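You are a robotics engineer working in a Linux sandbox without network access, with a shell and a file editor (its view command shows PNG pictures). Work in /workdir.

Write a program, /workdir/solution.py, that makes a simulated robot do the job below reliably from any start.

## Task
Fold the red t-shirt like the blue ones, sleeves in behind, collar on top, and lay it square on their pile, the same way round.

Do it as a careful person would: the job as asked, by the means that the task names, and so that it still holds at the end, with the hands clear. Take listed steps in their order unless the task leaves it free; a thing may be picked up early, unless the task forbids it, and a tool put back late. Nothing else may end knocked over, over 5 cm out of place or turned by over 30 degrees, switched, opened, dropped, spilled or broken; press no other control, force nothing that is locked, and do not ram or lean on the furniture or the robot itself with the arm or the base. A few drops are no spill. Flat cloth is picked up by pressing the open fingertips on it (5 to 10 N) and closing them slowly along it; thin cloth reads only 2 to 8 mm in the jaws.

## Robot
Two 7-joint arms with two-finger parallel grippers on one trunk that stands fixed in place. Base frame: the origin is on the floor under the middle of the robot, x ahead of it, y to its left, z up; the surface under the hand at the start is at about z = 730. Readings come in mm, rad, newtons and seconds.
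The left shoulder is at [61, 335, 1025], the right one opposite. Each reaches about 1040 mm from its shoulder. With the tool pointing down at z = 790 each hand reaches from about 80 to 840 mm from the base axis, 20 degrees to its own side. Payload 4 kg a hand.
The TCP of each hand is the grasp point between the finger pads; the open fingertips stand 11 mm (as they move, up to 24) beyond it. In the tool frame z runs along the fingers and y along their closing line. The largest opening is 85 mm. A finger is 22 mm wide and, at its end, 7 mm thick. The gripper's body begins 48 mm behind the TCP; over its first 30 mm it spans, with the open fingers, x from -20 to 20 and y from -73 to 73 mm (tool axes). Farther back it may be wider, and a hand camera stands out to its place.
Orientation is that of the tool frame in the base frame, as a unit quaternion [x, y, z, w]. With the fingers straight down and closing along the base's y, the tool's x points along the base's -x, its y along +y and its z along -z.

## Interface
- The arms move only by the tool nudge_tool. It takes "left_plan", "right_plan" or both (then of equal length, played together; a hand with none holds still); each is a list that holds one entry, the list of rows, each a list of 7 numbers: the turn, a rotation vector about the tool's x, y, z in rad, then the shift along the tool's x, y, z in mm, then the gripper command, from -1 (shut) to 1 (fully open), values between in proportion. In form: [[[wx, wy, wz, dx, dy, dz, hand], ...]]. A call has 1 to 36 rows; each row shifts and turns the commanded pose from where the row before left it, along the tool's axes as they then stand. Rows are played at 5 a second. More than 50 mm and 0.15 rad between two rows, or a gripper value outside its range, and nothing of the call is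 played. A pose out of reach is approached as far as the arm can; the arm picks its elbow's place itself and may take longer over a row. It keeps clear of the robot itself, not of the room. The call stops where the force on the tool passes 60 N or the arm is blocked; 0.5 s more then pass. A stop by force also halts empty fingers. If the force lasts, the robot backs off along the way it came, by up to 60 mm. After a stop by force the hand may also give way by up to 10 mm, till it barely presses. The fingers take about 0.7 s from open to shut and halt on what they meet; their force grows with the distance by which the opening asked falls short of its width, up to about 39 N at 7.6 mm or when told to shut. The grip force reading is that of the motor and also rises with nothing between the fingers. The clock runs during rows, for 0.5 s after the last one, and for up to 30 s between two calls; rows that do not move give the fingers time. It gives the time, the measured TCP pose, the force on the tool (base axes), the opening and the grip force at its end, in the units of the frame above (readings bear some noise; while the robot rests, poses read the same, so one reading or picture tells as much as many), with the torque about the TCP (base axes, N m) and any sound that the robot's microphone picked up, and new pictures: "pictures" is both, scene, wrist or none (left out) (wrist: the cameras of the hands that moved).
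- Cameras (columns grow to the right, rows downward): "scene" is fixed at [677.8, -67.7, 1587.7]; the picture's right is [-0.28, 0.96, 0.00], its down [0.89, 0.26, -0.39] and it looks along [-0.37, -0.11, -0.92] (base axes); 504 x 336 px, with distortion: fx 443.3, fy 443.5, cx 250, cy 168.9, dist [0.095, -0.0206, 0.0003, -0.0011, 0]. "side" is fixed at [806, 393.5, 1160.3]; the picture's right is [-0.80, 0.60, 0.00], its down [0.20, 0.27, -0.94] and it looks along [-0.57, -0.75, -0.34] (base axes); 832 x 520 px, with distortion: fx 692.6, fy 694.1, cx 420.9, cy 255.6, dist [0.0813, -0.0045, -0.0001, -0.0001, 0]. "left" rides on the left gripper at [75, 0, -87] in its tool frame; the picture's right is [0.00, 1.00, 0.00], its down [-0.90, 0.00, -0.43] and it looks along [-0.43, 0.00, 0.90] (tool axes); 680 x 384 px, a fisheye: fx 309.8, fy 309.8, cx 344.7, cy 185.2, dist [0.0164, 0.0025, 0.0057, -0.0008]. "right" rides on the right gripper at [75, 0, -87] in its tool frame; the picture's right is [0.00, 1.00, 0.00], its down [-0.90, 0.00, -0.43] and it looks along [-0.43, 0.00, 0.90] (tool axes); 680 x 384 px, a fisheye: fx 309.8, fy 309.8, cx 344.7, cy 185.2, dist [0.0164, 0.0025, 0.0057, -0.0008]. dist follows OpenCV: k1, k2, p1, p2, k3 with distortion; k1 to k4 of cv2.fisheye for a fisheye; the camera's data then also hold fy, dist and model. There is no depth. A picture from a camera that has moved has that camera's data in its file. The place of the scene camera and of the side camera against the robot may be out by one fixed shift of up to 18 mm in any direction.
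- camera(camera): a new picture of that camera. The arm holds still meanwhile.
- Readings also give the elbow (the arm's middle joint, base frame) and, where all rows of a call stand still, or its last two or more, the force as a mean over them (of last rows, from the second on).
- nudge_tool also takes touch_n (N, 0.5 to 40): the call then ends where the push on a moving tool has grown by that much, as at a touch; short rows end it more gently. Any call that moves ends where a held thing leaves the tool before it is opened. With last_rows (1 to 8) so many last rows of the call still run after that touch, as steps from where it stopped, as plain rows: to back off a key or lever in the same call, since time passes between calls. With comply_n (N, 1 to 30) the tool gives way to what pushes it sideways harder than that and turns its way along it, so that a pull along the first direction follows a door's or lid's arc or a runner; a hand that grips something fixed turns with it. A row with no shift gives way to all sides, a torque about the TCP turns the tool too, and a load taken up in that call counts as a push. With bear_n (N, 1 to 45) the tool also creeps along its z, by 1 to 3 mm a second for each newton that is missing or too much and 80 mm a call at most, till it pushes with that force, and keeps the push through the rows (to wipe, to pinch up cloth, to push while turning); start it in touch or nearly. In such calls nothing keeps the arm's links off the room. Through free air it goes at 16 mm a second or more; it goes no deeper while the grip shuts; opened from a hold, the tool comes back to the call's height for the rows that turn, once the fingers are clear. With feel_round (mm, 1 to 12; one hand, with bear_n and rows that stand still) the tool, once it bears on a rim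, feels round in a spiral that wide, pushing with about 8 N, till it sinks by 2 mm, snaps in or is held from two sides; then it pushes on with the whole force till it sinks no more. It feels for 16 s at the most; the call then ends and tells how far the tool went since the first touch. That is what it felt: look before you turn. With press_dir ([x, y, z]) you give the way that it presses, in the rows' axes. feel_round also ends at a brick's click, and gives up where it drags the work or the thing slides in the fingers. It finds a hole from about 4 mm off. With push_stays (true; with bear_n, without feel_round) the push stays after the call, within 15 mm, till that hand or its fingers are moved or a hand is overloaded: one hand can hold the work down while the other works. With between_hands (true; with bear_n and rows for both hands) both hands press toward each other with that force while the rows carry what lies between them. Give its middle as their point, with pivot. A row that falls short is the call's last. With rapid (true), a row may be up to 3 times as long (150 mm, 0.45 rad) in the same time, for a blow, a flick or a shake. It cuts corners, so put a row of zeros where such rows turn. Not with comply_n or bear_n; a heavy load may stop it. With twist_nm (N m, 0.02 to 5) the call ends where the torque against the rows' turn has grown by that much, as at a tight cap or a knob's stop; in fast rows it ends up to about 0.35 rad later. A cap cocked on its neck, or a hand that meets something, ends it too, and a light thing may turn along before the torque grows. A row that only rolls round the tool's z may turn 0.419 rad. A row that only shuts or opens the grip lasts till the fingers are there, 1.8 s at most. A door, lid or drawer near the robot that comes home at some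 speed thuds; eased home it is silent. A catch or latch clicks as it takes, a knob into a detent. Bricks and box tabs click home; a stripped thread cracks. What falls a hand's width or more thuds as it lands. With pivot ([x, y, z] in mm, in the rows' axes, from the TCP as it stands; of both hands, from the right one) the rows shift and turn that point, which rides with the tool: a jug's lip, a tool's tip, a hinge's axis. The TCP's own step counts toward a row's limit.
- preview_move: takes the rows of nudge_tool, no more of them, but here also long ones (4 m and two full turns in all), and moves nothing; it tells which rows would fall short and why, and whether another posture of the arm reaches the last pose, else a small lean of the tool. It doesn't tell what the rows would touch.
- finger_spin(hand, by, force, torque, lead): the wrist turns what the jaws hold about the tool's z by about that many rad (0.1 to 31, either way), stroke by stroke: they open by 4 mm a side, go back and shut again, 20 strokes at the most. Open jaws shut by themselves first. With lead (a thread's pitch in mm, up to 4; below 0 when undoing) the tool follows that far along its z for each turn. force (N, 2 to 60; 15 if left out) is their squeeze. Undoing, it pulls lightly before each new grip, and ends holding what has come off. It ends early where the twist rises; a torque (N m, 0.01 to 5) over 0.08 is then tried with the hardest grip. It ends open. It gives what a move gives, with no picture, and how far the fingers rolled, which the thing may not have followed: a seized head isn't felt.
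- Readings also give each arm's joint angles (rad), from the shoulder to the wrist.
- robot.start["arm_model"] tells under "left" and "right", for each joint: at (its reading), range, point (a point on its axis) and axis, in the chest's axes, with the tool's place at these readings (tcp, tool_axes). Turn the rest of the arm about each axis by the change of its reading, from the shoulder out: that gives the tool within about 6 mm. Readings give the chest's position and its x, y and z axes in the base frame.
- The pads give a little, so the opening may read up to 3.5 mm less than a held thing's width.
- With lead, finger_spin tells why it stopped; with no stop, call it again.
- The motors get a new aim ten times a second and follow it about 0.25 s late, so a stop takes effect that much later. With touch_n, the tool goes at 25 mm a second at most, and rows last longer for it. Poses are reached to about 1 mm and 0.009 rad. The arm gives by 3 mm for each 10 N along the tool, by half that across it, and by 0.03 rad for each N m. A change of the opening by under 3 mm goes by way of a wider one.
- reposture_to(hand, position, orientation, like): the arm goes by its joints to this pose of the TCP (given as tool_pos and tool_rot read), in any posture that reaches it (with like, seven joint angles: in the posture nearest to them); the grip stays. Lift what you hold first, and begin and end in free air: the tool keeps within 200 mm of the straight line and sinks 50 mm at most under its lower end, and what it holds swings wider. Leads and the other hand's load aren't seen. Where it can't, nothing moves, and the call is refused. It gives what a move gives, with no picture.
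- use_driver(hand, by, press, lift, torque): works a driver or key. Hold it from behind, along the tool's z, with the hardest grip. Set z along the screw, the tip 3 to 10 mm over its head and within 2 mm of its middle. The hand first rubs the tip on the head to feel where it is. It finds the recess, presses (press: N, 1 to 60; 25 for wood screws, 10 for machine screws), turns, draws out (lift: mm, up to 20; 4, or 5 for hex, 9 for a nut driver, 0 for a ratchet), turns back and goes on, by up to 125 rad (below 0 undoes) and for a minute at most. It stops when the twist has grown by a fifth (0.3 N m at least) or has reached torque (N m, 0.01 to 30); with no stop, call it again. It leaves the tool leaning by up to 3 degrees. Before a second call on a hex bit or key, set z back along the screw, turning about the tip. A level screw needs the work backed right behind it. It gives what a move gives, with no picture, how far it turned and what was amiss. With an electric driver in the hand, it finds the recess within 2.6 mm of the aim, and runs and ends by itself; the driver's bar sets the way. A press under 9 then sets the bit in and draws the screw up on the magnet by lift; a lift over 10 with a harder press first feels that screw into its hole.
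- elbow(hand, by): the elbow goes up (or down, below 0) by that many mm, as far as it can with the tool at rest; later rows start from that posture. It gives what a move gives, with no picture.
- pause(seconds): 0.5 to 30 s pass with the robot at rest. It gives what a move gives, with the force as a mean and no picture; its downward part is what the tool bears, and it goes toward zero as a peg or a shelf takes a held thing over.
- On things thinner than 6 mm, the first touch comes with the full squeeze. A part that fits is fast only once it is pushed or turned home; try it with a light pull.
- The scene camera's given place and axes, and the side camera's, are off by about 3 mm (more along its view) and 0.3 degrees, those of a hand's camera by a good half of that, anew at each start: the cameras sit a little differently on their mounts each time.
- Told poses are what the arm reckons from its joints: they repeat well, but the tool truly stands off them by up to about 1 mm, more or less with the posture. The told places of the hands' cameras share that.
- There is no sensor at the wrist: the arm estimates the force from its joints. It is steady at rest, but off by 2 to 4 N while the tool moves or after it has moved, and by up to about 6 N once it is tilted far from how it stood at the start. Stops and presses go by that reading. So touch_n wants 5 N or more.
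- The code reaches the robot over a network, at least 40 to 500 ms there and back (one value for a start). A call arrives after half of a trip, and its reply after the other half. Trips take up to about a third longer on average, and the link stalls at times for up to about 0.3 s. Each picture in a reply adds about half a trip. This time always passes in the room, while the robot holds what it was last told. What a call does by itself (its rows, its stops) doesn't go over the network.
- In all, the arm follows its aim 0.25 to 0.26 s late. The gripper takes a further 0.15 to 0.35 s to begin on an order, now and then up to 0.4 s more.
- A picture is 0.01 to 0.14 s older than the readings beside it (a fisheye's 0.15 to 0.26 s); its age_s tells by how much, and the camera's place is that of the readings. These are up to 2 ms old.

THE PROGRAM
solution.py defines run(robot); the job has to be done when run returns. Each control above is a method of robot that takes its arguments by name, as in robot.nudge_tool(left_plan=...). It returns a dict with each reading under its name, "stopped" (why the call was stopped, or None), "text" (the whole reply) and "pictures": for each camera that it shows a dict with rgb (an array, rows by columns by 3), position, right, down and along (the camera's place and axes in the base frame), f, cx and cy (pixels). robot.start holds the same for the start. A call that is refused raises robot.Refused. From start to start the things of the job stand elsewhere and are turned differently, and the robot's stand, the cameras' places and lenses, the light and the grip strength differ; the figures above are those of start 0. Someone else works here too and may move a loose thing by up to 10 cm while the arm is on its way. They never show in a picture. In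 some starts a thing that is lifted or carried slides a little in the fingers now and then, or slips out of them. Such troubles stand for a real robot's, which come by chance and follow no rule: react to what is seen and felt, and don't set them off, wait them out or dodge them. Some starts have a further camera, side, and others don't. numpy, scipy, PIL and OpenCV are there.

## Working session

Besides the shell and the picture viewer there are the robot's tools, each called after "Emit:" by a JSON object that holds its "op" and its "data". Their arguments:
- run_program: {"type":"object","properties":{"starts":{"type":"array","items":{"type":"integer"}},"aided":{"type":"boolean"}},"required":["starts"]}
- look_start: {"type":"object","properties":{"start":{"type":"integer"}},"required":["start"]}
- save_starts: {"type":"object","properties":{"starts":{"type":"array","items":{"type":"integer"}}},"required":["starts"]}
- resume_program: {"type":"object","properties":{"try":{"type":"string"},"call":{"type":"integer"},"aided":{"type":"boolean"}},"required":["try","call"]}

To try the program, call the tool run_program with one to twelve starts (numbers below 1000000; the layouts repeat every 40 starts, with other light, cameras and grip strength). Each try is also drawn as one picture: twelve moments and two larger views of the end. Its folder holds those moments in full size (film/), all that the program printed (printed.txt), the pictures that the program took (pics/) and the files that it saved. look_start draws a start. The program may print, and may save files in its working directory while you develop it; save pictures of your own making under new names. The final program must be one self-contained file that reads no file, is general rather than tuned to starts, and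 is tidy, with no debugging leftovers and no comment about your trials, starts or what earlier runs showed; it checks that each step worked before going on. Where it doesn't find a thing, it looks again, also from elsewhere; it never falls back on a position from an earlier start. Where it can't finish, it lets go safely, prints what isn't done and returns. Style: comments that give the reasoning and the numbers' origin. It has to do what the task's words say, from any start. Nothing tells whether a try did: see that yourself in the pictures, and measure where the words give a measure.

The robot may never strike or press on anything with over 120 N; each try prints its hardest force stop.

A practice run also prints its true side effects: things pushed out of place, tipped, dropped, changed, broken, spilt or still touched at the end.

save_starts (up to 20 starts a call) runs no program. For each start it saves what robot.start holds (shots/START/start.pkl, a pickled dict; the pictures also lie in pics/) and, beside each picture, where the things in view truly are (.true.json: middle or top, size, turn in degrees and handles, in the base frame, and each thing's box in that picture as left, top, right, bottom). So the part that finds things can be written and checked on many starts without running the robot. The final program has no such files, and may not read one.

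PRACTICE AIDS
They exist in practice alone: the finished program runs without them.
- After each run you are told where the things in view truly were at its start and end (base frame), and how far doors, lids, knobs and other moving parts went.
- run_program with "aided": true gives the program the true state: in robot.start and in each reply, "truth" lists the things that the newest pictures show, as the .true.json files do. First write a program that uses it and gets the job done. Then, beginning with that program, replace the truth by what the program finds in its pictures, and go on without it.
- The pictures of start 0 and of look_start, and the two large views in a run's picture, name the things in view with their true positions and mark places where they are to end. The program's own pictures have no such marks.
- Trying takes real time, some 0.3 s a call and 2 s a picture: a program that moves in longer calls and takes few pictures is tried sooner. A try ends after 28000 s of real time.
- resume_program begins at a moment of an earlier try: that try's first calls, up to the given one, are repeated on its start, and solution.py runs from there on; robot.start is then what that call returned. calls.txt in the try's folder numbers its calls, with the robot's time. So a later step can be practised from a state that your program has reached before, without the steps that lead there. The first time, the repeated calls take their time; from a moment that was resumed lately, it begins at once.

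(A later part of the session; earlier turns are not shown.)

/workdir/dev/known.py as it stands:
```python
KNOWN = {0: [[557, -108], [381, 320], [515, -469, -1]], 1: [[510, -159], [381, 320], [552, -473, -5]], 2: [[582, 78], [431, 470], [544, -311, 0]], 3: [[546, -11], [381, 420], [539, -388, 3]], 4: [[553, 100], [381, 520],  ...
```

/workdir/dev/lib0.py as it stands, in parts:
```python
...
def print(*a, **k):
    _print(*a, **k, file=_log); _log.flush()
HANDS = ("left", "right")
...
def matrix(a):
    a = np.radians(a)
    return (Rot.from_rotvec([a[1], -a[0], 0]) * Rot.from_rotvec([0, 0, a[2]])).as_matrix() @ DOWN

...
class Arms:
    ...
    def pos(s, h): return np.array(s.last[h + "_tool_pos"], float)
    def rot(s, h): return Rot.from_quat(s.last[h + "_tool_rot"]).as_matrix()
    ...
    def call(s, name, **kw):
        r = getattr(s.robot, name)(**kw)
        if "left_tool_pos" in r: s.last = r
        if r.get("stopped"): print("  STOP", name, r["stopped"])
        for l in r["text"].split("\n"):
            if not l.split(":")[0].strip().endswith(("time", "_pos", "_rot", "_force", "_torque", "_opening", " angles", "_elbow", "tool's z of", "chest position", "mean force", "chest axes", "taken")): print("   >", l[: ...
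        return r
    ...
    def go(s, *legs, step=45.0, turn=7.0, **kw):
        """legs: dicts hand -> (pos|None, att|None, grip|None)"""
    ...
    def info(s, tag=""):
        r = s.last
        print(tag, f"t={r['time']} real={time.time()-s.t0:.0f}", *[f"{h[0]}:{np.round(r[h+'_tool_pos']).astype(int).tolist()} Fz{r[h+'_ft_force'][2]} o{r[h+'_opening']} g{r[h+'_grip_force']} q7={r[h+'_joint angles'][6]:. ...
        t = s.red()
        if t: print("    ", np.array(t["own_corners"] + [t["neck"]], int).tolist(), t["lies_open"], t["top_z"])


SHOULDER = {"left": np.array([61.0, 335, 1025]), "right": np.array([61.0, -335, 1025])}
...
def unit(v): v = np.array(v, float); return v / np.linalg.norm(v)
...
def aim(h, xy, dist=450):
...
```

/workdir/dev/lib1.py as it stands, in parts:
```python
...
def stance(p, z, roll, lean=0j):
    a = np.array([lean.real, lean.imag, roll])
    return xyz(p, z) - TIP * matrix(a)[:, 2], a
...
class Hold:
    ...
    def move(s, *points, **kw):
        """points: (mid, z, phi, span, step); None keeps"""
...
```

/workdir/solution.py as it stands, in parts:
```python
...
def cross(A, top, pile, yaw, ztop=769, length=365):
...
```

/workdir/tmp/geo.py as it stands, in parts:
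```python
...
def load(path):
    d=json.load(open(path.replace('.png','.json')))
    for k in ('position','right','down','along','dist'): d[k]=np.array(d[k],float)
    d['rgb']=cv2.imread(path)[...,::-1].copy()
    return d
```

View /workdir/tmp/a.png

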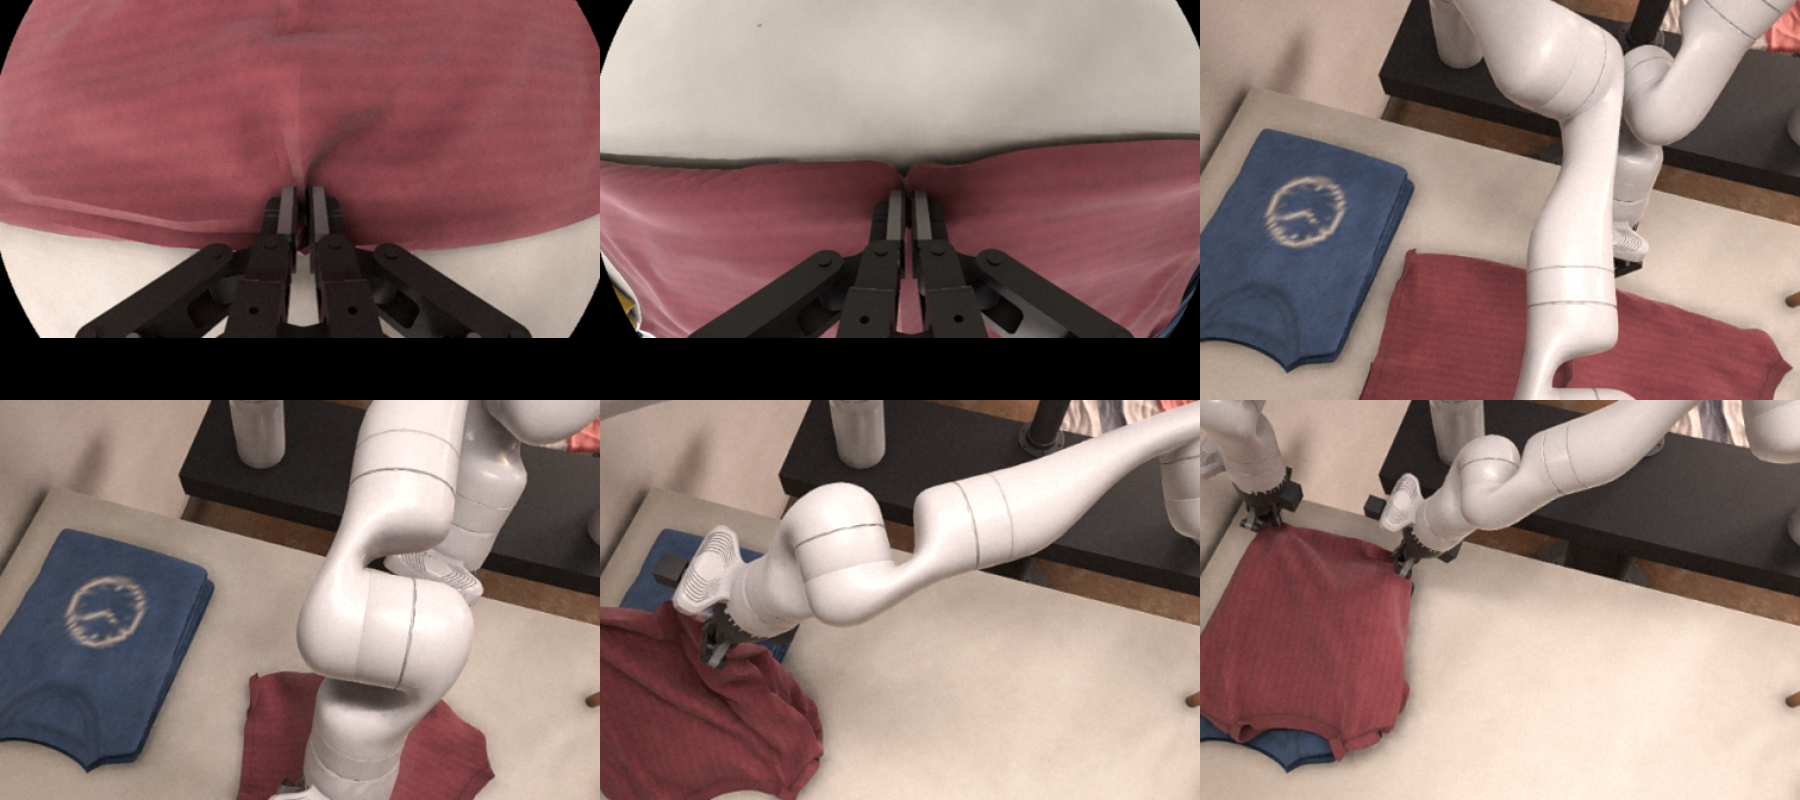

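```bash
cd /workdir; cat >> dev/lib1.py <<'E'

def swivel(A, h):
    w = unit(A.pos(h) - 310 * A.rot(h)[:, 2] - SHOULDER[h]); e = np.array(A.last[h + "_elbow"]) - SHOULDER[h]
    up = unit(np.array([0, 0, 1.0]) - w * w[2])
    return round(float(np.degrees(np.arctan2(e @ np.cross(up, w), e @ up))))

def reposture(A, h, p, a, out=0.0):
    """elbow up, swung outward by `out` degrees"""
    R = matrix(a); w = p - 310 * R[:, 2] - SHOULDER[h]; n = np.linalg.norm(w); u = w / n
    up = unit(np.array([0, 0, 1.0]) - u * u[2]); sg = 1 if h == "left" else -1
    k = (n * n + 421 ** 2 - 314 ** 2) / (2 * n); t = np.radians(out * sg)
    e = k * u + np.sqrt(421 ** 2 - k * k) * (np.cos(t) * up + np.sin(t) * np.cross(up, u))
    like = [-sg * np.arctan2(e[1], e[0]), np.arccos(e[2] / 421), 0.0, np.arccos(unit(e) @ unit(w - e)), 0.0, np.arccos(unit(w - e) @ R[:, 2]), 0.0]
    return A.call("reposture_to", hand=h, position=[float(v) for v in p], orientation=Rot.from_matrix(R).as_quat().tolist(), like=[float(v) for v in like])
E
cat > dev/e7.py <<'E'
def run(robot):
    A = Arms(robot)
    def rep(tag): print(tag, A.last["time"], *[f"{h[0]} sw={swivel(A, h)} q={np.round(np.degrees(A.last[h + '_joint angles'])).astype(int).tolist()} p={np.round(A.pos(h)).astype(int).tolist()}" for h in HANDS])
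    rep("start")
    def home():
        for h, y in (("left", 335), ("right", -335)):
            reposture(A, h, *stance(complex(480, y), 1080, 0, 10 + 0j))
        rep("home")
    home()
    for k in range(2):
        for x in (450, 770):
            A.go({"left": aim("left", [x, 180], 470), "right": aim("right", [x, -160], 470)}); rep("survey")
        A.go({"left": stance(500 + 250j, 930, -76), "right": stance(640 - 260j, 930, 104)}); rep("pinchJ")
        H = Hold(A)
        H.move((650 + 0j, 1260, 90, None, 45)); rep("J hang")
        H.move((420 + 0j, 1025, 90, None, 45)); rep("J turn")
        H.move((720 + 0j, 930, 90, None, 45)); rep("J end")
        A.go({"left": stance(462 + 100j, 930, 0, 20 + 0j), "right": stance(696 - 100j, 930, 0, 20 + 0j)})
        A.go({"left": stance(462 + 0j, 900, 0, 20 + 0j), "right": stance(696 + 0j, 900, 0, 20 + 0j)}); rep("pinchF")
        H = Hold(A)
        H.move((None, 1170, None, None, 45)); rep("F up")
        H.move((735 - 469j, None, 90, None, 45)); rep("F hang")
        H.move((330 - 469j, 850, 90, None, 45)); rep("F end")
        A.go({"left": (A.pos("left") + [50, 200, 150],), "right": (A.pos("right") + [50, 100, 150],)})
    A.call("elbow", hand="right", by=-30); rep("elbow down")
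    A.call("elbow", hand="right", by=200); rep("elbow up")
    A.call("elbow", hand="left", by=200); rep("elbow up")
    home()
E
cat dev/known.py dev/lib0.py dev/fit.py dev/lib1.py dev/e7.py > solution.py
```

```text
(no output)
```

Emit:
{"op": "run_program", "data": {"starts": [0,1], "aided": true}}

```text
start 0: the program ran to its end; ended at 101 s after 31 calls; force stops 0; side effects: none; picture: runs/011_start0/film.png
truly, at the start (base frame, mm): red t-shirt middle [557.0, -108.0, 769.0], its own corners (two of the hem, then the upper outer ends) [[518.0, -235.0, 732.0], [540.0, -155.0, 732.0], [626.0, -119.0, 731.0], [439.0, -193.0, 731.0]], the middle of its top edge [562.0, 13.0, 732.0], 14% lying open; folded blue t-shirt middle [515.0, -469.0, 759.0], turned -91.0 degrees; folded blue t-shirt middle [532.0, -466.0, 739.0], turned -93.0 degrees; winding key middle [381.0, 320.0, 774.0], turned -90.0 degrees; blue cell middle [381.0, 380.0, 755.0], turned -90.0 degrees; eye loupe middle [316.0, 370.0, 748.0], turned -90.0 degrees
truly, at the end (base frame, mm): red t-shirt middle [557.0, -108.0, 769.0], its own corners (two of the hem, then the upper outer ends) [[518.0, -235.0, 732.0], [540.0, -155.0, 732.0], [626.0, -119.0, 731.0], [439.0, -193.0, 731.0]], the middle of its top edge [562.0, 13.0, 732.0], 14% lying open; winding key middle [381.0, 320.0, 774.0], turned -90.0 degrees; blue cell middle [381.0, 380.0, 755.0], turned -90.0 degrees; folded blue t-shirt middle [515.0, -469.0, 759.0], turned -91.0 degrees; duster middle [554.0, 433.0, 748.0], its own corners [[636.0, 497.0, 741.0], [645.0, 406.0, 737.0], [479.0, 439.0, 731.0], [536.0, 526.0, 731.0]], 25% lying open; blue cell middle [391.0, 455.0, 755.0], turned -90.0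 degrees; folded blue t-shirt middle [532.0, -466.0, 739.0], turned -93.0 degrees; eye loupe middle [316.0, 370.0, 748.0], turned -90.0 degrees; grease pot middle [316.0, 440.0, 749.0], turned -90.0 degrees; oil bottle middle [396.0, 520.0, 766.0], turned -90.0 degrees; dust blower middle [321.0, 510.0, 774.0], turned -90.0 degrees

start 1: the program ran to its end; ended at 98 s after 31 calls; force stops 0; side effects: none; picture: runs/011_start1/film.png
truly, at the start (base frame, mm): red t-shirt middle [510.0, -159.0, 769.0], its own corners (two of the hem, then the upper outer ends) [[458.0, -281.0, 732.0], [488.0, -204.0, 732.0], [577.0, -176.0, 731.0], [383.0, -230.0, 731.0]], the middle of its top edge [527.0, -39.0, 732.0], 14% lying open; folded blue t-shirt middle [552.0, -473.0, 759.0], turned -95.0 degrees; folded blue t-shirt middle [568.0, -476.0, 739.0], turned -98.0 degrees; winding key middle [381.0, 320.0, 774.0], turned -90.0 degrees; blue cell middle [381.0, 380.0, 755.0], turned -90.0 degrees; duster middle [554.0, 433.0, 748.0], its own corners [[636.0, 497.0, 741.0], [645.0, 406.0, 737.0], [479.0, 439.0, 731.0], [536.0, 526.0, 731.0]], 25% lying open; eye loupe middle [316.0, 370.0, 748.0], turned -90.0 degrees
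truly, at the end (base frame, mm): red t-shirt middle [510.0, -159.0, 769.0], its own corners (two of the hem, then the upper outer ends) [[458.0, -281.0, 732.0], [488.0, -204.0, 732.0], [577.0, -176.0, 731.0], [383.0, -230.0, 731.0]], the middle of its top edge [527.0, -39.0, 732.0], 14% lying open; winding key middle [381.0, 320.0, 774.0], turned -90.0 degrees; blue cell middle [381.0, 380.0, 755.0], turned -90.0 degrees; duster middle [554.0, 433.0, 748.0], its own corners [[636.0, 497.0, 741.0], [645.0, 406.0, 737.0], [479.0, 439.0, 731.0], [536.0, 526.0, 731.0]], 25% lying open; folded blue t-shirt middle [552.0, -473.0, 759.0], turned -95.0 degrees; blue cell middle [391.0, 455.0, 755.0], turned -90.0 degrees; eye loupe middle [316.0, 370.0, 748.0], turned -90.0 degrees; folded blue t-shirt middle [568.0, -476.0, 739.0], turned -98.0 degrees; grease pot middle [316.0, 440.0, 749.0], turned -90.0 degrees; oil bottle middle [396.0, 520.0, 766.0], turned -90.0 degrees; dust blower middle [321.0, 510.0, 774.0], turned -90.0 degrees
```

```bash
cd /workdir; cut -c1-230 runs/011_start0/log.txt runs/011_start1/log.txt
```

```text
start 0.0 l sw=12 q=[15, 22, -24, 79, 9, 80, 141] p=[450, 96, 1054] r sw=25 q=[41, 20, 68, 94, -19, 79, -151] p=[450, -386, 1048]
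home 16.2 l sw=0 q=[3, 7, 5, 90, -1, 73, 2] p=[476, 335, 1102] r sw=0 q=[1, 7, 3, 90, -1, 74, 2] p=[476, -335, 1102]
survey 17.8 l sw=0 q=[14, -2, -7, 100, -1, 69, 1] p=[400, 199, 1099] r sw=0 q=[14, -1, -10, 99, 0, 69, 1] p=[402, -181, 1098]
survey 20.7 l sw=4 q=[10, 38, -5, 46, 3, 81, -1] p=[700, 197, 1095] r sw=-4 q=[12, 38, -4, 45, 2, 81, -1] p=[699, -178, 1096]
pinchJ 24.8 l sw=10 q=[-3, 25, -19, 94, 9, 62, 57] p=[500, 249, 950] r sw=-19 q=[-4, 44, -24, 62, 17, 77, 86] p=[640, -259, 952]
J hang 27.4 l sw=17 q=[-1, 28, -21, 31, 13, 98, 80] p=[642, 265, 1280] r sw=-17 q=[-2, 28, -22, 31, 14, 98, 78] p=[641, -264, 1280]
J turn 29.9 l sw=5 q=[-10, 10, -24, 97, 4, 74, 77] p=[419, 264, 1047] r sw=-6 q=[-10, 10, -24, 96, 4, 74, 73] p=[421, -264, 1046]
J end 32.7 l sw=17 q=[1, 56, -17, 34, 14, 90, 81] p=[720, 264, 953] r sw=-18 q=[1, 57, -18, 33, 15, 91, 77] p=[720, -264, 954]
pinchF 38.3 l sw=-4 q=[56, 27, 10, 101, 16, 41, -58] p=[454, 0, 921] r sw=4 q=[35, 49, 6, 58, 7, 57, -34] p=[688, 0, 920]
F up 40.3 l sw=-3 q=[54, 18, 8, 62, 12, 86, -46] p=[454, 1, 1191] r sw=2 q=[34, 37, 6, 35, 7, 79, -30] p=[685, -3, 1189]
F hang 45.3 l sw=27 q=[33, 57, -28, 31, 3, 27, 54] p=[725, -334, 1178] r sw=17 q=[-4, 41, 24, 31, 3, 81, -71] p=[728, -575, 1188]
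F end 49.0 l sw=11 q=[58, 51, -12, 68, 1, 38, 24] p=[330, -344, 868] r sw=10 q=[-5, 20, 29, 129, 18, 24, -74] p=[333, -577, 870]
survey 55.6 l sw=0 q=[17, -2, -3, 100, -1, 69, 1] p=[399, 201, 1099] r sw=0 q=[30, -1, 6, 100, 0, 69, 1] p=[401, -181, 1097]
survey 58.3 l sw=-2 q=[13, 37, 4, 46, -3, 80, 2] p=[699, 194, 1097] r sw=7 q=[18, 38, 11, 45, -8, 82, 5] p=[699, -176, 1096]
pinchJ 62.5 l sw=6 q=[3, 25, -11, 94, 5, 62, 61] p=[501, 251, 950] r sw=-6 q=[3, 42, -7, 63, 4, 76, 94] p=[640, -261, 951]
J hang 65.1 l sw=11 q=[1, 28, -13, 32, 8, 97, 82] p=[642, 266, 1279] r sw=-5 q=[4, 27, -5, 32, 3, 97, 81] p=[641, -264, 1279]
J turn 67.4 l sw=4 q=[-3, 9, -16, 97, 3, 74, 78] p=[420, 265, 1046] r sw=-2 q=[3, 9, -8, 97, 1, 74, 78] p=[421, -265, 1046]
J end 70.2 l sw=12 q=[3, 56, -11, 34, 10, 90, 82] p=[720, 265, 953] r sw=-5 q=[4, 56, -3, 33, 3, 91, 82] p=[721, -265, 951]
pinchF 75.7 l sw=-9 q=[62, 27, 19, 101, 9, 39, -52] p=[455, 0, 921] r sw=15 q=[41, 50, 21, 58, -7, 56, -27] p=[688, 1, 920]
   > left hand out of reach, approached as far as the arm can: row 1 (row 1: the arm would meet the other arm; short by 14.0 mm and 0.0 rad)
  short left 245
  short right 230
F up 76.5 l sw=-8 q=[62, 25, 19, 99, 9, 43, -51] p=[455, 0, 946] r sw=15 q=[41, 48, 21, 54, -7, 62, -26] p=[688, 0, 960]
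   > left hand out of reach, approached as far as the arm can: row 2 (row 2: the arm would meet the other arm; short by 20.0 mm and 0.035 rad)
  short left 449
  short right 569
F hang 79.2 l sw=14 q=[27, 23, -29, 89, 30, 60, -59] p=[459, -7, 1024] r sw=18 q=[44, 39, 27, 58, -5, 59, -35] p=[692, -23, 1056]
  short right 169
F end 83.0 l sw=42 q=[43, 59, -49, 67, 45, 46, -1] p=[327, -342, 871] r sw=24 q=[28, 26, 54, 105, -3, 51, -67] p=[456, -505, 956]
elbow down 87.1 l sw=43 q=[9, 39, -68, 87, 33, 54, 12] p=[376, -142, 1020] r sw=44 q=[48, 32, 78, 78, -14, 85, -64] p=[506, -406, 1106]
   > right hand out of reach, approached as far as the arm can: row 1
elbow up 89.8 l sw=43 q=[9, 39, -68, 87, 33, 54, 12] p=[376, -142, 1020] r sw=9 q=[19, 19, 23, 77, 13, 85, -89] p=[506, -406, 1106]
   > left hand out of reach, approached as far as the arm can: row 1
elbow up 92.5 l sw=8 q=[37, 24, -15, 88, -12, 49, 47] p=[376, -143, 1020] r sw=9 q=[19, 19, 23, 77, 13, 85, -89] p=[506, -406, 1106]
home 101.1 l sw=0 q=[1, 7, 2, 90, 0, 73, 1] p=[476, 335, 1102] r sw=0 q=[3, 7, 4, 90, -1, 73, 1] p=[476, -336, 1102]
start 0.0 l sw=21 q=[10, 35, -31, 67, 18, 82, 141] p=[535, 96, 1021] r sw=-59 q=[120, -41, 77, 96, 40, 94, 136] p=[427, -336, 1065]
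home 15.4 l sw=0 q=[1, 7, 2, 90, 0, 73, 1] p=[476, 335, 1102] r sw=0 q=[1, 7, 2, 90, 0, 73, 1] p=[476, -335, 1101]
survey 17.0 l sw=-1 q=[12, -2, -9, 100, -1, 69, 1] p=[401, 199, 1099] r sw=0 q=[12, -1, -10, 99, -1, 69, 2] p=[401, -182, 1100]
survey 19.0 l sw=4 q=[10, 38, -3, 46, 2, 80, 0] p=[700, 195, 1094] r sw=-5 q=[12, 39, -4, 44, 3, 81, -1] p=[701, -177, 1095]
pinchJ 22.4 l sw=9 q=[-3, 25, -18, 94, 8, 62, 58] p=[499, 251, 953] r sw=-18 q=[-4, 44, -23, 62, 16, 77, 87] p=[640, -259, 952]
J hang 25.1 l sw=16 q=[-1, 28, -20, 32, 13, 97, 81] p=[641, 265, 1279] r sw=-16 q=[-1, 28, -21, 32, 13, 97, 78] p=[641, -266, 1281]
J turn 28.0 l sw=5 q=[-9, 10, -23, 96, 4, 75, 78] p=[420, 266, 1048] r sw=-5 q=[-9, 10, -23, 96, 4, 74, 74] p=[420, -264, 1047]
J end 30.9 l sw=18 q=[1, 57, -19, 34, 15, 91, 81] p=[719, 264, 952] r sw=-19 q=[1, 57, -19, 34, 15, 91, 78] p=[720, -265, 952]
pinchF 36.5 l sw=-4 q=[56, 27, 10, 101, 16, 40, -58] p=[454, 0, 920] r sw=3 q=[34, 49, 5, 58, 8, 56, -35] p=[688, 0, 920]
F up 38.5 l sw=-3 q=[54, 18, 8, 62, 12, 86, -46] p=[454, 0, 1190] r sw=2 q=[34, 41, 5, 28, 7, 84, -30] p=[687, -2, 1188]
F hang 43.1 l sw=27 q=[33, 57, -28, 31, 2, 27, 55] p=[722, -336, 1176] r sw=17 q=[-4, 41, 24, 32, 4, 81, -71] p=[728, -576, 1190]
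F end 46.1 l sw=11 q=[58, 50, -12, 69, 1, 37, 25] p=[328, -342, 870] r sw=11 q=[-3, 20, 32, 130, 18, 23, -75] p=[330, -579, 870]
survey 52.0 l sw=0 q=[17, -2, -4, 100, -1, 69, 2] p=[402, 200, 1099] r sw=0 q=[32, -1, 10, 100, 0, 69, 1] p=[400, -182, 1098]
survey 54.8 l sw=-1 q=[14, 37, 4, 47, -3, 80, 2] p=[699, 194, 1097] r sw=9 q=[19, 38, 14, 45, -10, 82, 5] p=[700, -177, 1097]
pinchJ 59.0 l sw=6 q=[2, 25, -11, 94, 5, 62, 61] p=[500, 249, 951] r sw=-4 q=[5, 42, -4, 63, 3, 75, 95] p=[640, -260, 950]
J hang 61.6 l sw=12 q=[1, 28, -14, 31, 8, 98, 82] p=[640, 265, 1280] r sw=-4 q=[5, 27, -3, 32, 2, 97, 82] p=[641, -265, 1280]
J turn 63.9 l sw=4 q=[-3, 9, -16, 96, 3, 74, 78] p=[421, 266, 1046] r sw=-1 q=[8, 8, -3, 97, 1, 74, 78] p=[420, -264, 1046]
J end 66.0 l sw=11 q=[3, 57, -10, 32, 8, 91, 83] p=[722, 263, 952] r sw=-4 q=[5, 56, -1, 34, 1, 90, 83] p=[720, -264, 950]
pinchF 71.0 l sw=-9 q=[62, 27, 19, 101, 9, 40, -52] p=[454, -1, 920] r sw=17 q=[42, 50, 22, 59, -9, 56, -25] p=[688, 1, 922]
   > left hand out of reach, approached as far as the arm can: row 1 (row 1: the arm would meet the other arm; short by 25.0 mm and 0.0 rad)
  short left 255
  short right 230
F up 71.8 l sw=-8 q=[62, 26, 19, 100, 9, 42, -52] p=[454, -1, 935] r sw=17 q=[41, 48, 23, 54, -8, 62, -25] p=[688, 0, 959]
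F hang 78.0 l sw=54 q=[28, 62, -57, 31, 43, 29, 39] p=[724, -334, 1177] r sw=33 q=[2, 42, 44, 34, -13, 80, -66] p=[725, -575, 1188]
F end 81.8 l sw=37 q=[45, 57, -43, 68, 39, 43, 2] p=[328, -342, 870] r sw=18 q=[9, 23, 48, 130, -1, 23, -55] p=[331, -578, 871]
elbow down 85.6 l sw=36 q=[12, 35, -61, 87, 26, 51, 18] p=[379, -142, 1021] r sw=30 q=[63, 21, 93, 111, -3, 60, -61] p=[381, -478, 1021]
   > right hand out of reach, approached as far as the arm can: row 1
elbow up 87.4 l sw=36 q=[12, 35, -61, 87, 26, 51, 18] p=[378, -142, 1021] r sw=12 q=[53, 8, 70, 111, 13, 61, -80] p=[381, -479, 1021]
   > left hand out of reach, approached as far as the arm can: row 1
elbow up 89.4 l sw=13 q=[30, 25, -26, 88, -4, 47, 41] p=[378, -142, 1021] r sw=12 q=[53, 8, 70, 111, 13, 61, -80] p=[381, -478, 1021]
home 97.8 l sw=0 q=[3, 7, 4, 90, -1, 74, 2] p=[477, 335, 1102] r sw=0 q=[1, 7, 2, 90, 0, 73, 1] p=[476, -335, 1102]
```

```bash
cd /workdir; cat > tmp/q.py <<'E'
import pickle, numpy as np
from scipy.spatial.transform import Rotation as Rot
exec(open('dev/known.py').read())
def fk(m,q):
    P=[np.array(p) for p in m['point']]+[np.array(m['tcp'])]; A=[np.array(a) for a in m['axis']]
    for i in range(7):
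        R=Rot.from_rotvec(A[i]*(q[i]-m['at'][i])).as_matrix()
        P=P[:i+1]+[P[i]+R@(p-P[i]) for p in P[i+1:]]; A=A[:i+1]+[R@a for a in A[i+1:]]
    return np.array(P)+[0,0,1025]
home=np.radians([1,7,2,90,0,73,1])
for i in range(40):
    s=pickle.load(open(f'shots/{i}/start.pkl','rb')); out=[]
    for h in('left','right'):
        q0=np.array(s[h+'_joint angles']); T=np.array([fk(s['arm_model'][h],q0+(home-q0)*t) for t in np.linspace(0,1,21)])
        out.append(f"{h[0]} q={np.degrees(q0).round().astype(int).tolist()} y0={T[0,3:,1].min():.0f} ymin={T[:,3:,1].min():.0f} ymax={T[:,3:,1].max():.0f} zmin={T[:,3:,2].min():.0f}")
    print(i,'wall',KNOWN[i][1][1]-1005,np.round(s['chest position']),*out)
E
python3 tmp/q.py
```

```text
0 wall -685 [   0.    0. 1025.] l q=[15, 22, -24, 79, 9, 80, 141] y0=95 ymin=95 ymax=335 zmin=1054 r q=[41, 20, 68, 94, -19, 79, -151] y0=-385 ymin=-385 ymax=-240 zmin=1045
1 wall -685 [   0.    0. 1025.] l q=[10, 35, -31, 67, 18, 82, 141] y0=96 ymin=96 ymax=335 zmin=1021 r q=[120, -41, 77, 96, 40, 94, 136] y0=-558 ymin=-559 ymax=-291 zmin=1066
2 wall -535 [   0.   -0. 1025.] l q=[-2, 22, -25, 79, 9, 81, 157] y0=216 ymin=216 ymax=342 zmin=1059 r q=[-22, 32, -58, 87, 28, 76, 142] y0=-420 ymin=-420 ymax=-225 zmin=1001
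3 wall -585 [  -0.    0. 1025.] l q=[13, 20, -25, 74, 8, 88, 144] y0=113 ymin=113 ymax=335 zmin=1098 r q=[-17, 30, -52, 82, 23, 79, 144] y0=-396 ymin=-396 ymax=-211 zmin=1028
4 wall -485 [   0.   -0. 1025.] l q=[-20, 23, -43, 91, 16, 72, 154] y0=256 ymin=256 ymax=392 zmin=1008 r q=[3, 22, -38, 81, 13, 81, 139] y0=-330 ymin=-335 ymax=-122 zmin=1063
5 wall -485 [  -0.    0. 1025.] l q=[48, 14, 59, 87, -12, 85, -169] y0=258 ymin=258 ymax=336 zmin=1087 r q=[-1, 21, -41, 83, 14, 82, 140] y0=-340 ymin=-340 ymax=-136 zmin=1068
6 wall -935 [   0.    0. 1025.] l q=[43, 24, -7, 84, 3, 72, 130] y0=-18 ymin=-18 ymax=335 zmin=1003 r q=[-24, 10, 17, 88, -3, 82, -139] y0=-565 ymin=-565 ymax=-332 zmin=1086
7 wall -535 [   0.   -0. 1025.] l q=[3, 15, -28, 88, 7, 78, 149] y0=166 ymin=166 ymax=335 zmin=1059 r q=[-15, 31, -52, 81, 25, 80, 142] y0=-392 ymin=-392 ymax=-197 zmin=1025
8 wall -535 [  -0.   -0. 1025.] l q=[-20, 29, -54, 84, 24, 79, 145] y0=224 ymin=224 ymax=407 zmin=1029 r q=[-9, 32, -47, 80, 23, 78, 142] y0=-373 ymin=-373 ymax=-178 zmin=1011
9 wall -635 [   0.   -0. 1025.] l q=[-4, 30, -40, 76, 19, 81, 145] y0=167 ymin=167 ymax=351 zmin=1033 r q=[-32, 34, -74, 84, 32, 86, 139] y0=-461 ymin=-461 ymax=-243 zmin=1036
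10 wall -735 [  -0.    0. 1025.] l q=[45, 23, -3, 84, 1, 73, 132] y0=-10 ymin=-10 ymax=335 zmin=1012 r q=[-3, 21, 38, 82, -13, 82, -139] y0=-544 ymin=-544 ymax=-332 zmin=1064
11 wall -485 [   0.   -0. 1025.] l q=[-15, 25, -46, 79, 18, 83, 150] y0=222 ymin=222 ymax=384 zmin=1059 r q=[-9, 18, -47, 81, 13, 86, 143] y0=-358 ymin=-358 ymax=-164 zmin=1088
12 wall -485 [   0.    0. 1025.] l q=[136, -42, 80, 84, 43, 101, 131] y0=279 ymin=279 ymax=539 zmin=1093 r q=[8, 19, -29, 76, 9, 87, 144] y0=-316 ymin=-335 ymax=-124 zmin=1095
13 wall -635 [   0.   -0. 1025.] l q=[3, 29, -28, 80, 14, 74, 149] y0=163 ymin=163 ymax=336 zmin=1002 r q=[-46, 37, -87, 91, 37, 87, 137] y0=-517 ymin=-517 ymax=-271 zmin=1016
14 wall -935 [  -0.    0. 1025.] l q=[51, 38, 10, 49, -6, 93, 137] y0=-86 ymin=-86 ymax=336 zmin=1066 r q=[-8, 17, 33, 85, -9, 81, -140] y0=-550 ymin=-550 ymax=-332 zmin=1068
15 wall -535 [   0.    0. 1025.] l q=[-5, 19, -22, 85, 7, 77, 163] y0=248 ymin=248 ymax=347 zmin=1045 r q=[-26, 31, -62, 86, 28, 79, 142] y0=-432 ymin=-432 ymax=-237 zmin=1020
16 wall -485 [  -0.   -0. 1025.] l q=[23, 24, 40, 88, -16, 74, -161] y0=268 ymin=268 ymax=361 zmin=1007 r q=[1, 33, -39, 72, 21, 81, 141] y0=-333 ymin=-335 ymax=-133 zmin=1024
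17 wall -785 [   0.   -0. 1025.] l q=[41, 21, -7, 81, 3, 78, 132] y0=3 ymin=3 ymax=335 zmin=1044 r q=[-15, 25, 30, 79, -13, 79, -135] y0=-595 ymin=-595 ymax=-332 zmin=1031
18 wall -535 [   0.    0. 1025.] l q=[-14, 30, -50, 82, 23, 78, 144] y0=202 ymin=202 ymax=389 zmin=1021 r q=[5, 19, -33, 79, 10, 85, 143] y0=-324 ymin=-336 ymax=-129 zmin=1085
19 wall -985 [  -0.   -0. 1025.] l q=[49, 36, 9, 49, -5, 96, 138] y0=-69 ymin=-69 ymax=336 zmin=1086 r q=[20, 11, 54, 88, -9, 86, -146] y0=-477 ymin=-477 ymax=-307 zmin=1093
20 wall -835 [  -0.   -0. 1025.] l q=[48, 28, -3, 83, 1, 70, 129] y0=-45 ymin=-45 ymax=335 zmin=979 r q=[-1, 33, 43, 73, -22, 83, -138] y0=-545 ymin=-545 ymax=-332 zmin=1025
21 wall -585 [   0.    0. 1025.] l q=[3, 20, -35, 85, 12, 79, 142] y0=134 ymin=134 ymax=335 zmin=1052 r q=[-25, 17, -61, 84, 15, 88, 144] y0=-388 ymin=-388 ymax=-197 zmin=1088
22 wall -535 [  -0.   -0. 1025.] l q=[-4, 21, -25, 82, 9, 78, 158] y0=225 ymin=225 ymax=346 zmin=1045 r q=[-27, 32, -68, 79, 29, 88, 141] y0=-436 ymin=-436 ymax=-231 zmin=1053
23 wall -535 [   0.   -0. 1025.] l q=[-16, 22, -39, 87, 14, 76, 156] y0=247 ymin=247 ymax=380 zmin=1031 r q=[-4, 19, -41, 87, 13, 79, 142] y0=-346 ymin=-346 ymax=-152 zmin=1053
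24 wall -635 [   0.   -0. 1025.] l q=[23, 23, -16, 74, 6, 84, 142] y0=76 ymin=76 ymax=335 zmin=1073 r q=[121, -34, 82, 88, 34, 96, 143] y0=-520 ymin=-521 ymax=-290 zmin=1099
25 wall -585 [   0.    0. 1025.] l q=[5, 13, -23, 82, 5, 86, 152] y0=175 ymin=175 ymax=335 zmin=1099 r q=[-18, 31, -55, 83, 25, 80, 142] y0=-405 ymin=-405 ymax=-211 zmin=1024
26 wall -635 [   0.   -0. 1025.] l q=[3, 28, -27, 77, 12, 78, 150] y0=165 ymin=165 ymax=335 zmin=1021 r q=[-41, 32, -80, 85, 32, 89, 143] y0=-482 ymin=-482 ymax=-268 zmin=1047
27 wall -635 [   0.   -0. 1025.] l q=[14, 19, -22, 74, 7, 88, 144] y0=116 ymin=116 ymax=336 zmin=1099 r q=[-39, 32, -78, 84, 31, 89, 142] y0=-474 ymin=-474 ymax=-262 zmin=1048
28 wall -685 [   0.    0. 1025.] l q=[15, 35, -27, 59, 15, 88, 142] y0=75 ymin=75 ymax=336 zmin=1052 r q=[34, 27, 67, 81, -25, 88, -149] y0=-387 ymin=-393 ymax=-228 zmin=1063
29 wall -535 [  -0.   -0. 1025.] l q=[-11, 29, -45, 81, 21, 78, 145] y0=195 ymin=195 ymax=376 zmin=1024 r q=[-33, 21, -73, 86, 20, 88, 140] y0=-415 ymin=-415 ymax=-207 zmin=1076
30 wall -685 [   0.    0. 1025.] l q=[18, 22, -21, 74, 8, 85, 141] y0=86 ymin=86 ymax=335 zmin=1082 r q=[39, 34, 82, 90, -34, 85, -136] y0=-401 ymin=-411 ymax=-187 zmin=1017
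31 wall -685 [  -0.   -0. 1025.] l q=[19, 21, -20, 71, 7, 88, 142] y0=90 ymin=90 ymax=335 zmin=1099 r q=[-52, 36, -91, 91, 36, 90, 140] y0=-526 ymin=-526 ymax=-284 zmin=1028
32 wall -585 [   0.   -0. 1025.] l q=[4, 16, -29, 81, 8, 85, 147] y0=152 ymin=152 ymax=336 zmin=1091 r q=[-35, 33, -72, 90, 32, 80, 140] y0=-468 ymin=-468 ymax=-260 zmin=1013
33 wall -535 [   0.   -0. 1025.] l q=[-7, 27, -37, 81, 16, 78, 150] y0=197 ymin=197 ymax=359 zmin=1029 r q=[-13, 17, -47, 88, 13, 81, 145] y0=-364 ymin=-364 ymax=-179 zmin=1068
34 wall -485 [  -0.    0. 1025.] l q=[-13, 25, -39, 85, 16, 76, 153] y0=229 ymin=229 ymax=376 zmin=1024 r q=[-1, 20, -41, 83, 13, 82, 140] y0=-341 ymin=-341 ymax=-138 zmin=1067
35 wall -535 [  -0.    0. 1025.] l q=[1, 16, -32, 86, 9, 80, 147] y0=160 ymin=160 ymax=336 zmin=1066 r q=[-17, 16, -50, 89, 12, 81, 146] y0=-370 ymin=-370 ymax=-191 zmin=1072
36 wall -585 [   0.    0. 1025.] l q=[-17, 19, -55, 89, 16, 80, 142] y0=179 ymin=179 ymax=377 zmin=1060 r q=[-39, 28, -74, 80, 27, 92, 147] y0=-457 ymin=-457 ymax=-269 zmin=1071
37 wall -535 [   0.    0. 1025.] l q=[-9, 20, -28, 85, 10, 77, 160] y0=244 ymin=244 ymax=358 zmin=1039 r q=[2, 16, -32, 78, 9, 87, 146] y0=-332 ymin=-336 ymax=-153 zmin=1098
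38 wall -685 [  -0.    0. 1025.] l q=[18, 21, -21, 71, 8, 89, 142] y0=93 ymin=93 ymax=335 zmin=1099 r q=[35, 29, 70, 83, -27, 86, -146] y0=-390 ymin=-397 ymax=-219 zmin=1048
39 wall -735 [   0.    0. 1025.] l q=[39, 16, -4, 88, 1, 76, 137] y0=48 ymin=48 ymax=335 zmin=1045 r q=[1, 27, 41, 83, -18, 77, -139] y0=-529 ymin=-529 ymax=-332 zmin=1017
```

```bash
cd /workdir; cat > dev/e8.py <<'E'
def run(robot):
    A = Arms(robot)
    for h, y in (("left", 330), ("right", -330)):
        reposture(A, h, *aim(h, [400, y], 590)[:2])
    for x in (400, 760):
        A.go({"left": aim("left", [x, 330], 590), "right": aim("right", [x, -330], 590)}, {"rows": 2}, pictures="wrist"); A.info("s")
    import json
    json.dump(A.last["truth"], open("truth.json", "w"))
E
cat dev/known.py dev/lib0.py dev/fit.py dev/lib1.py dev/e8.py > solution.py
```

```text
(no output)
```

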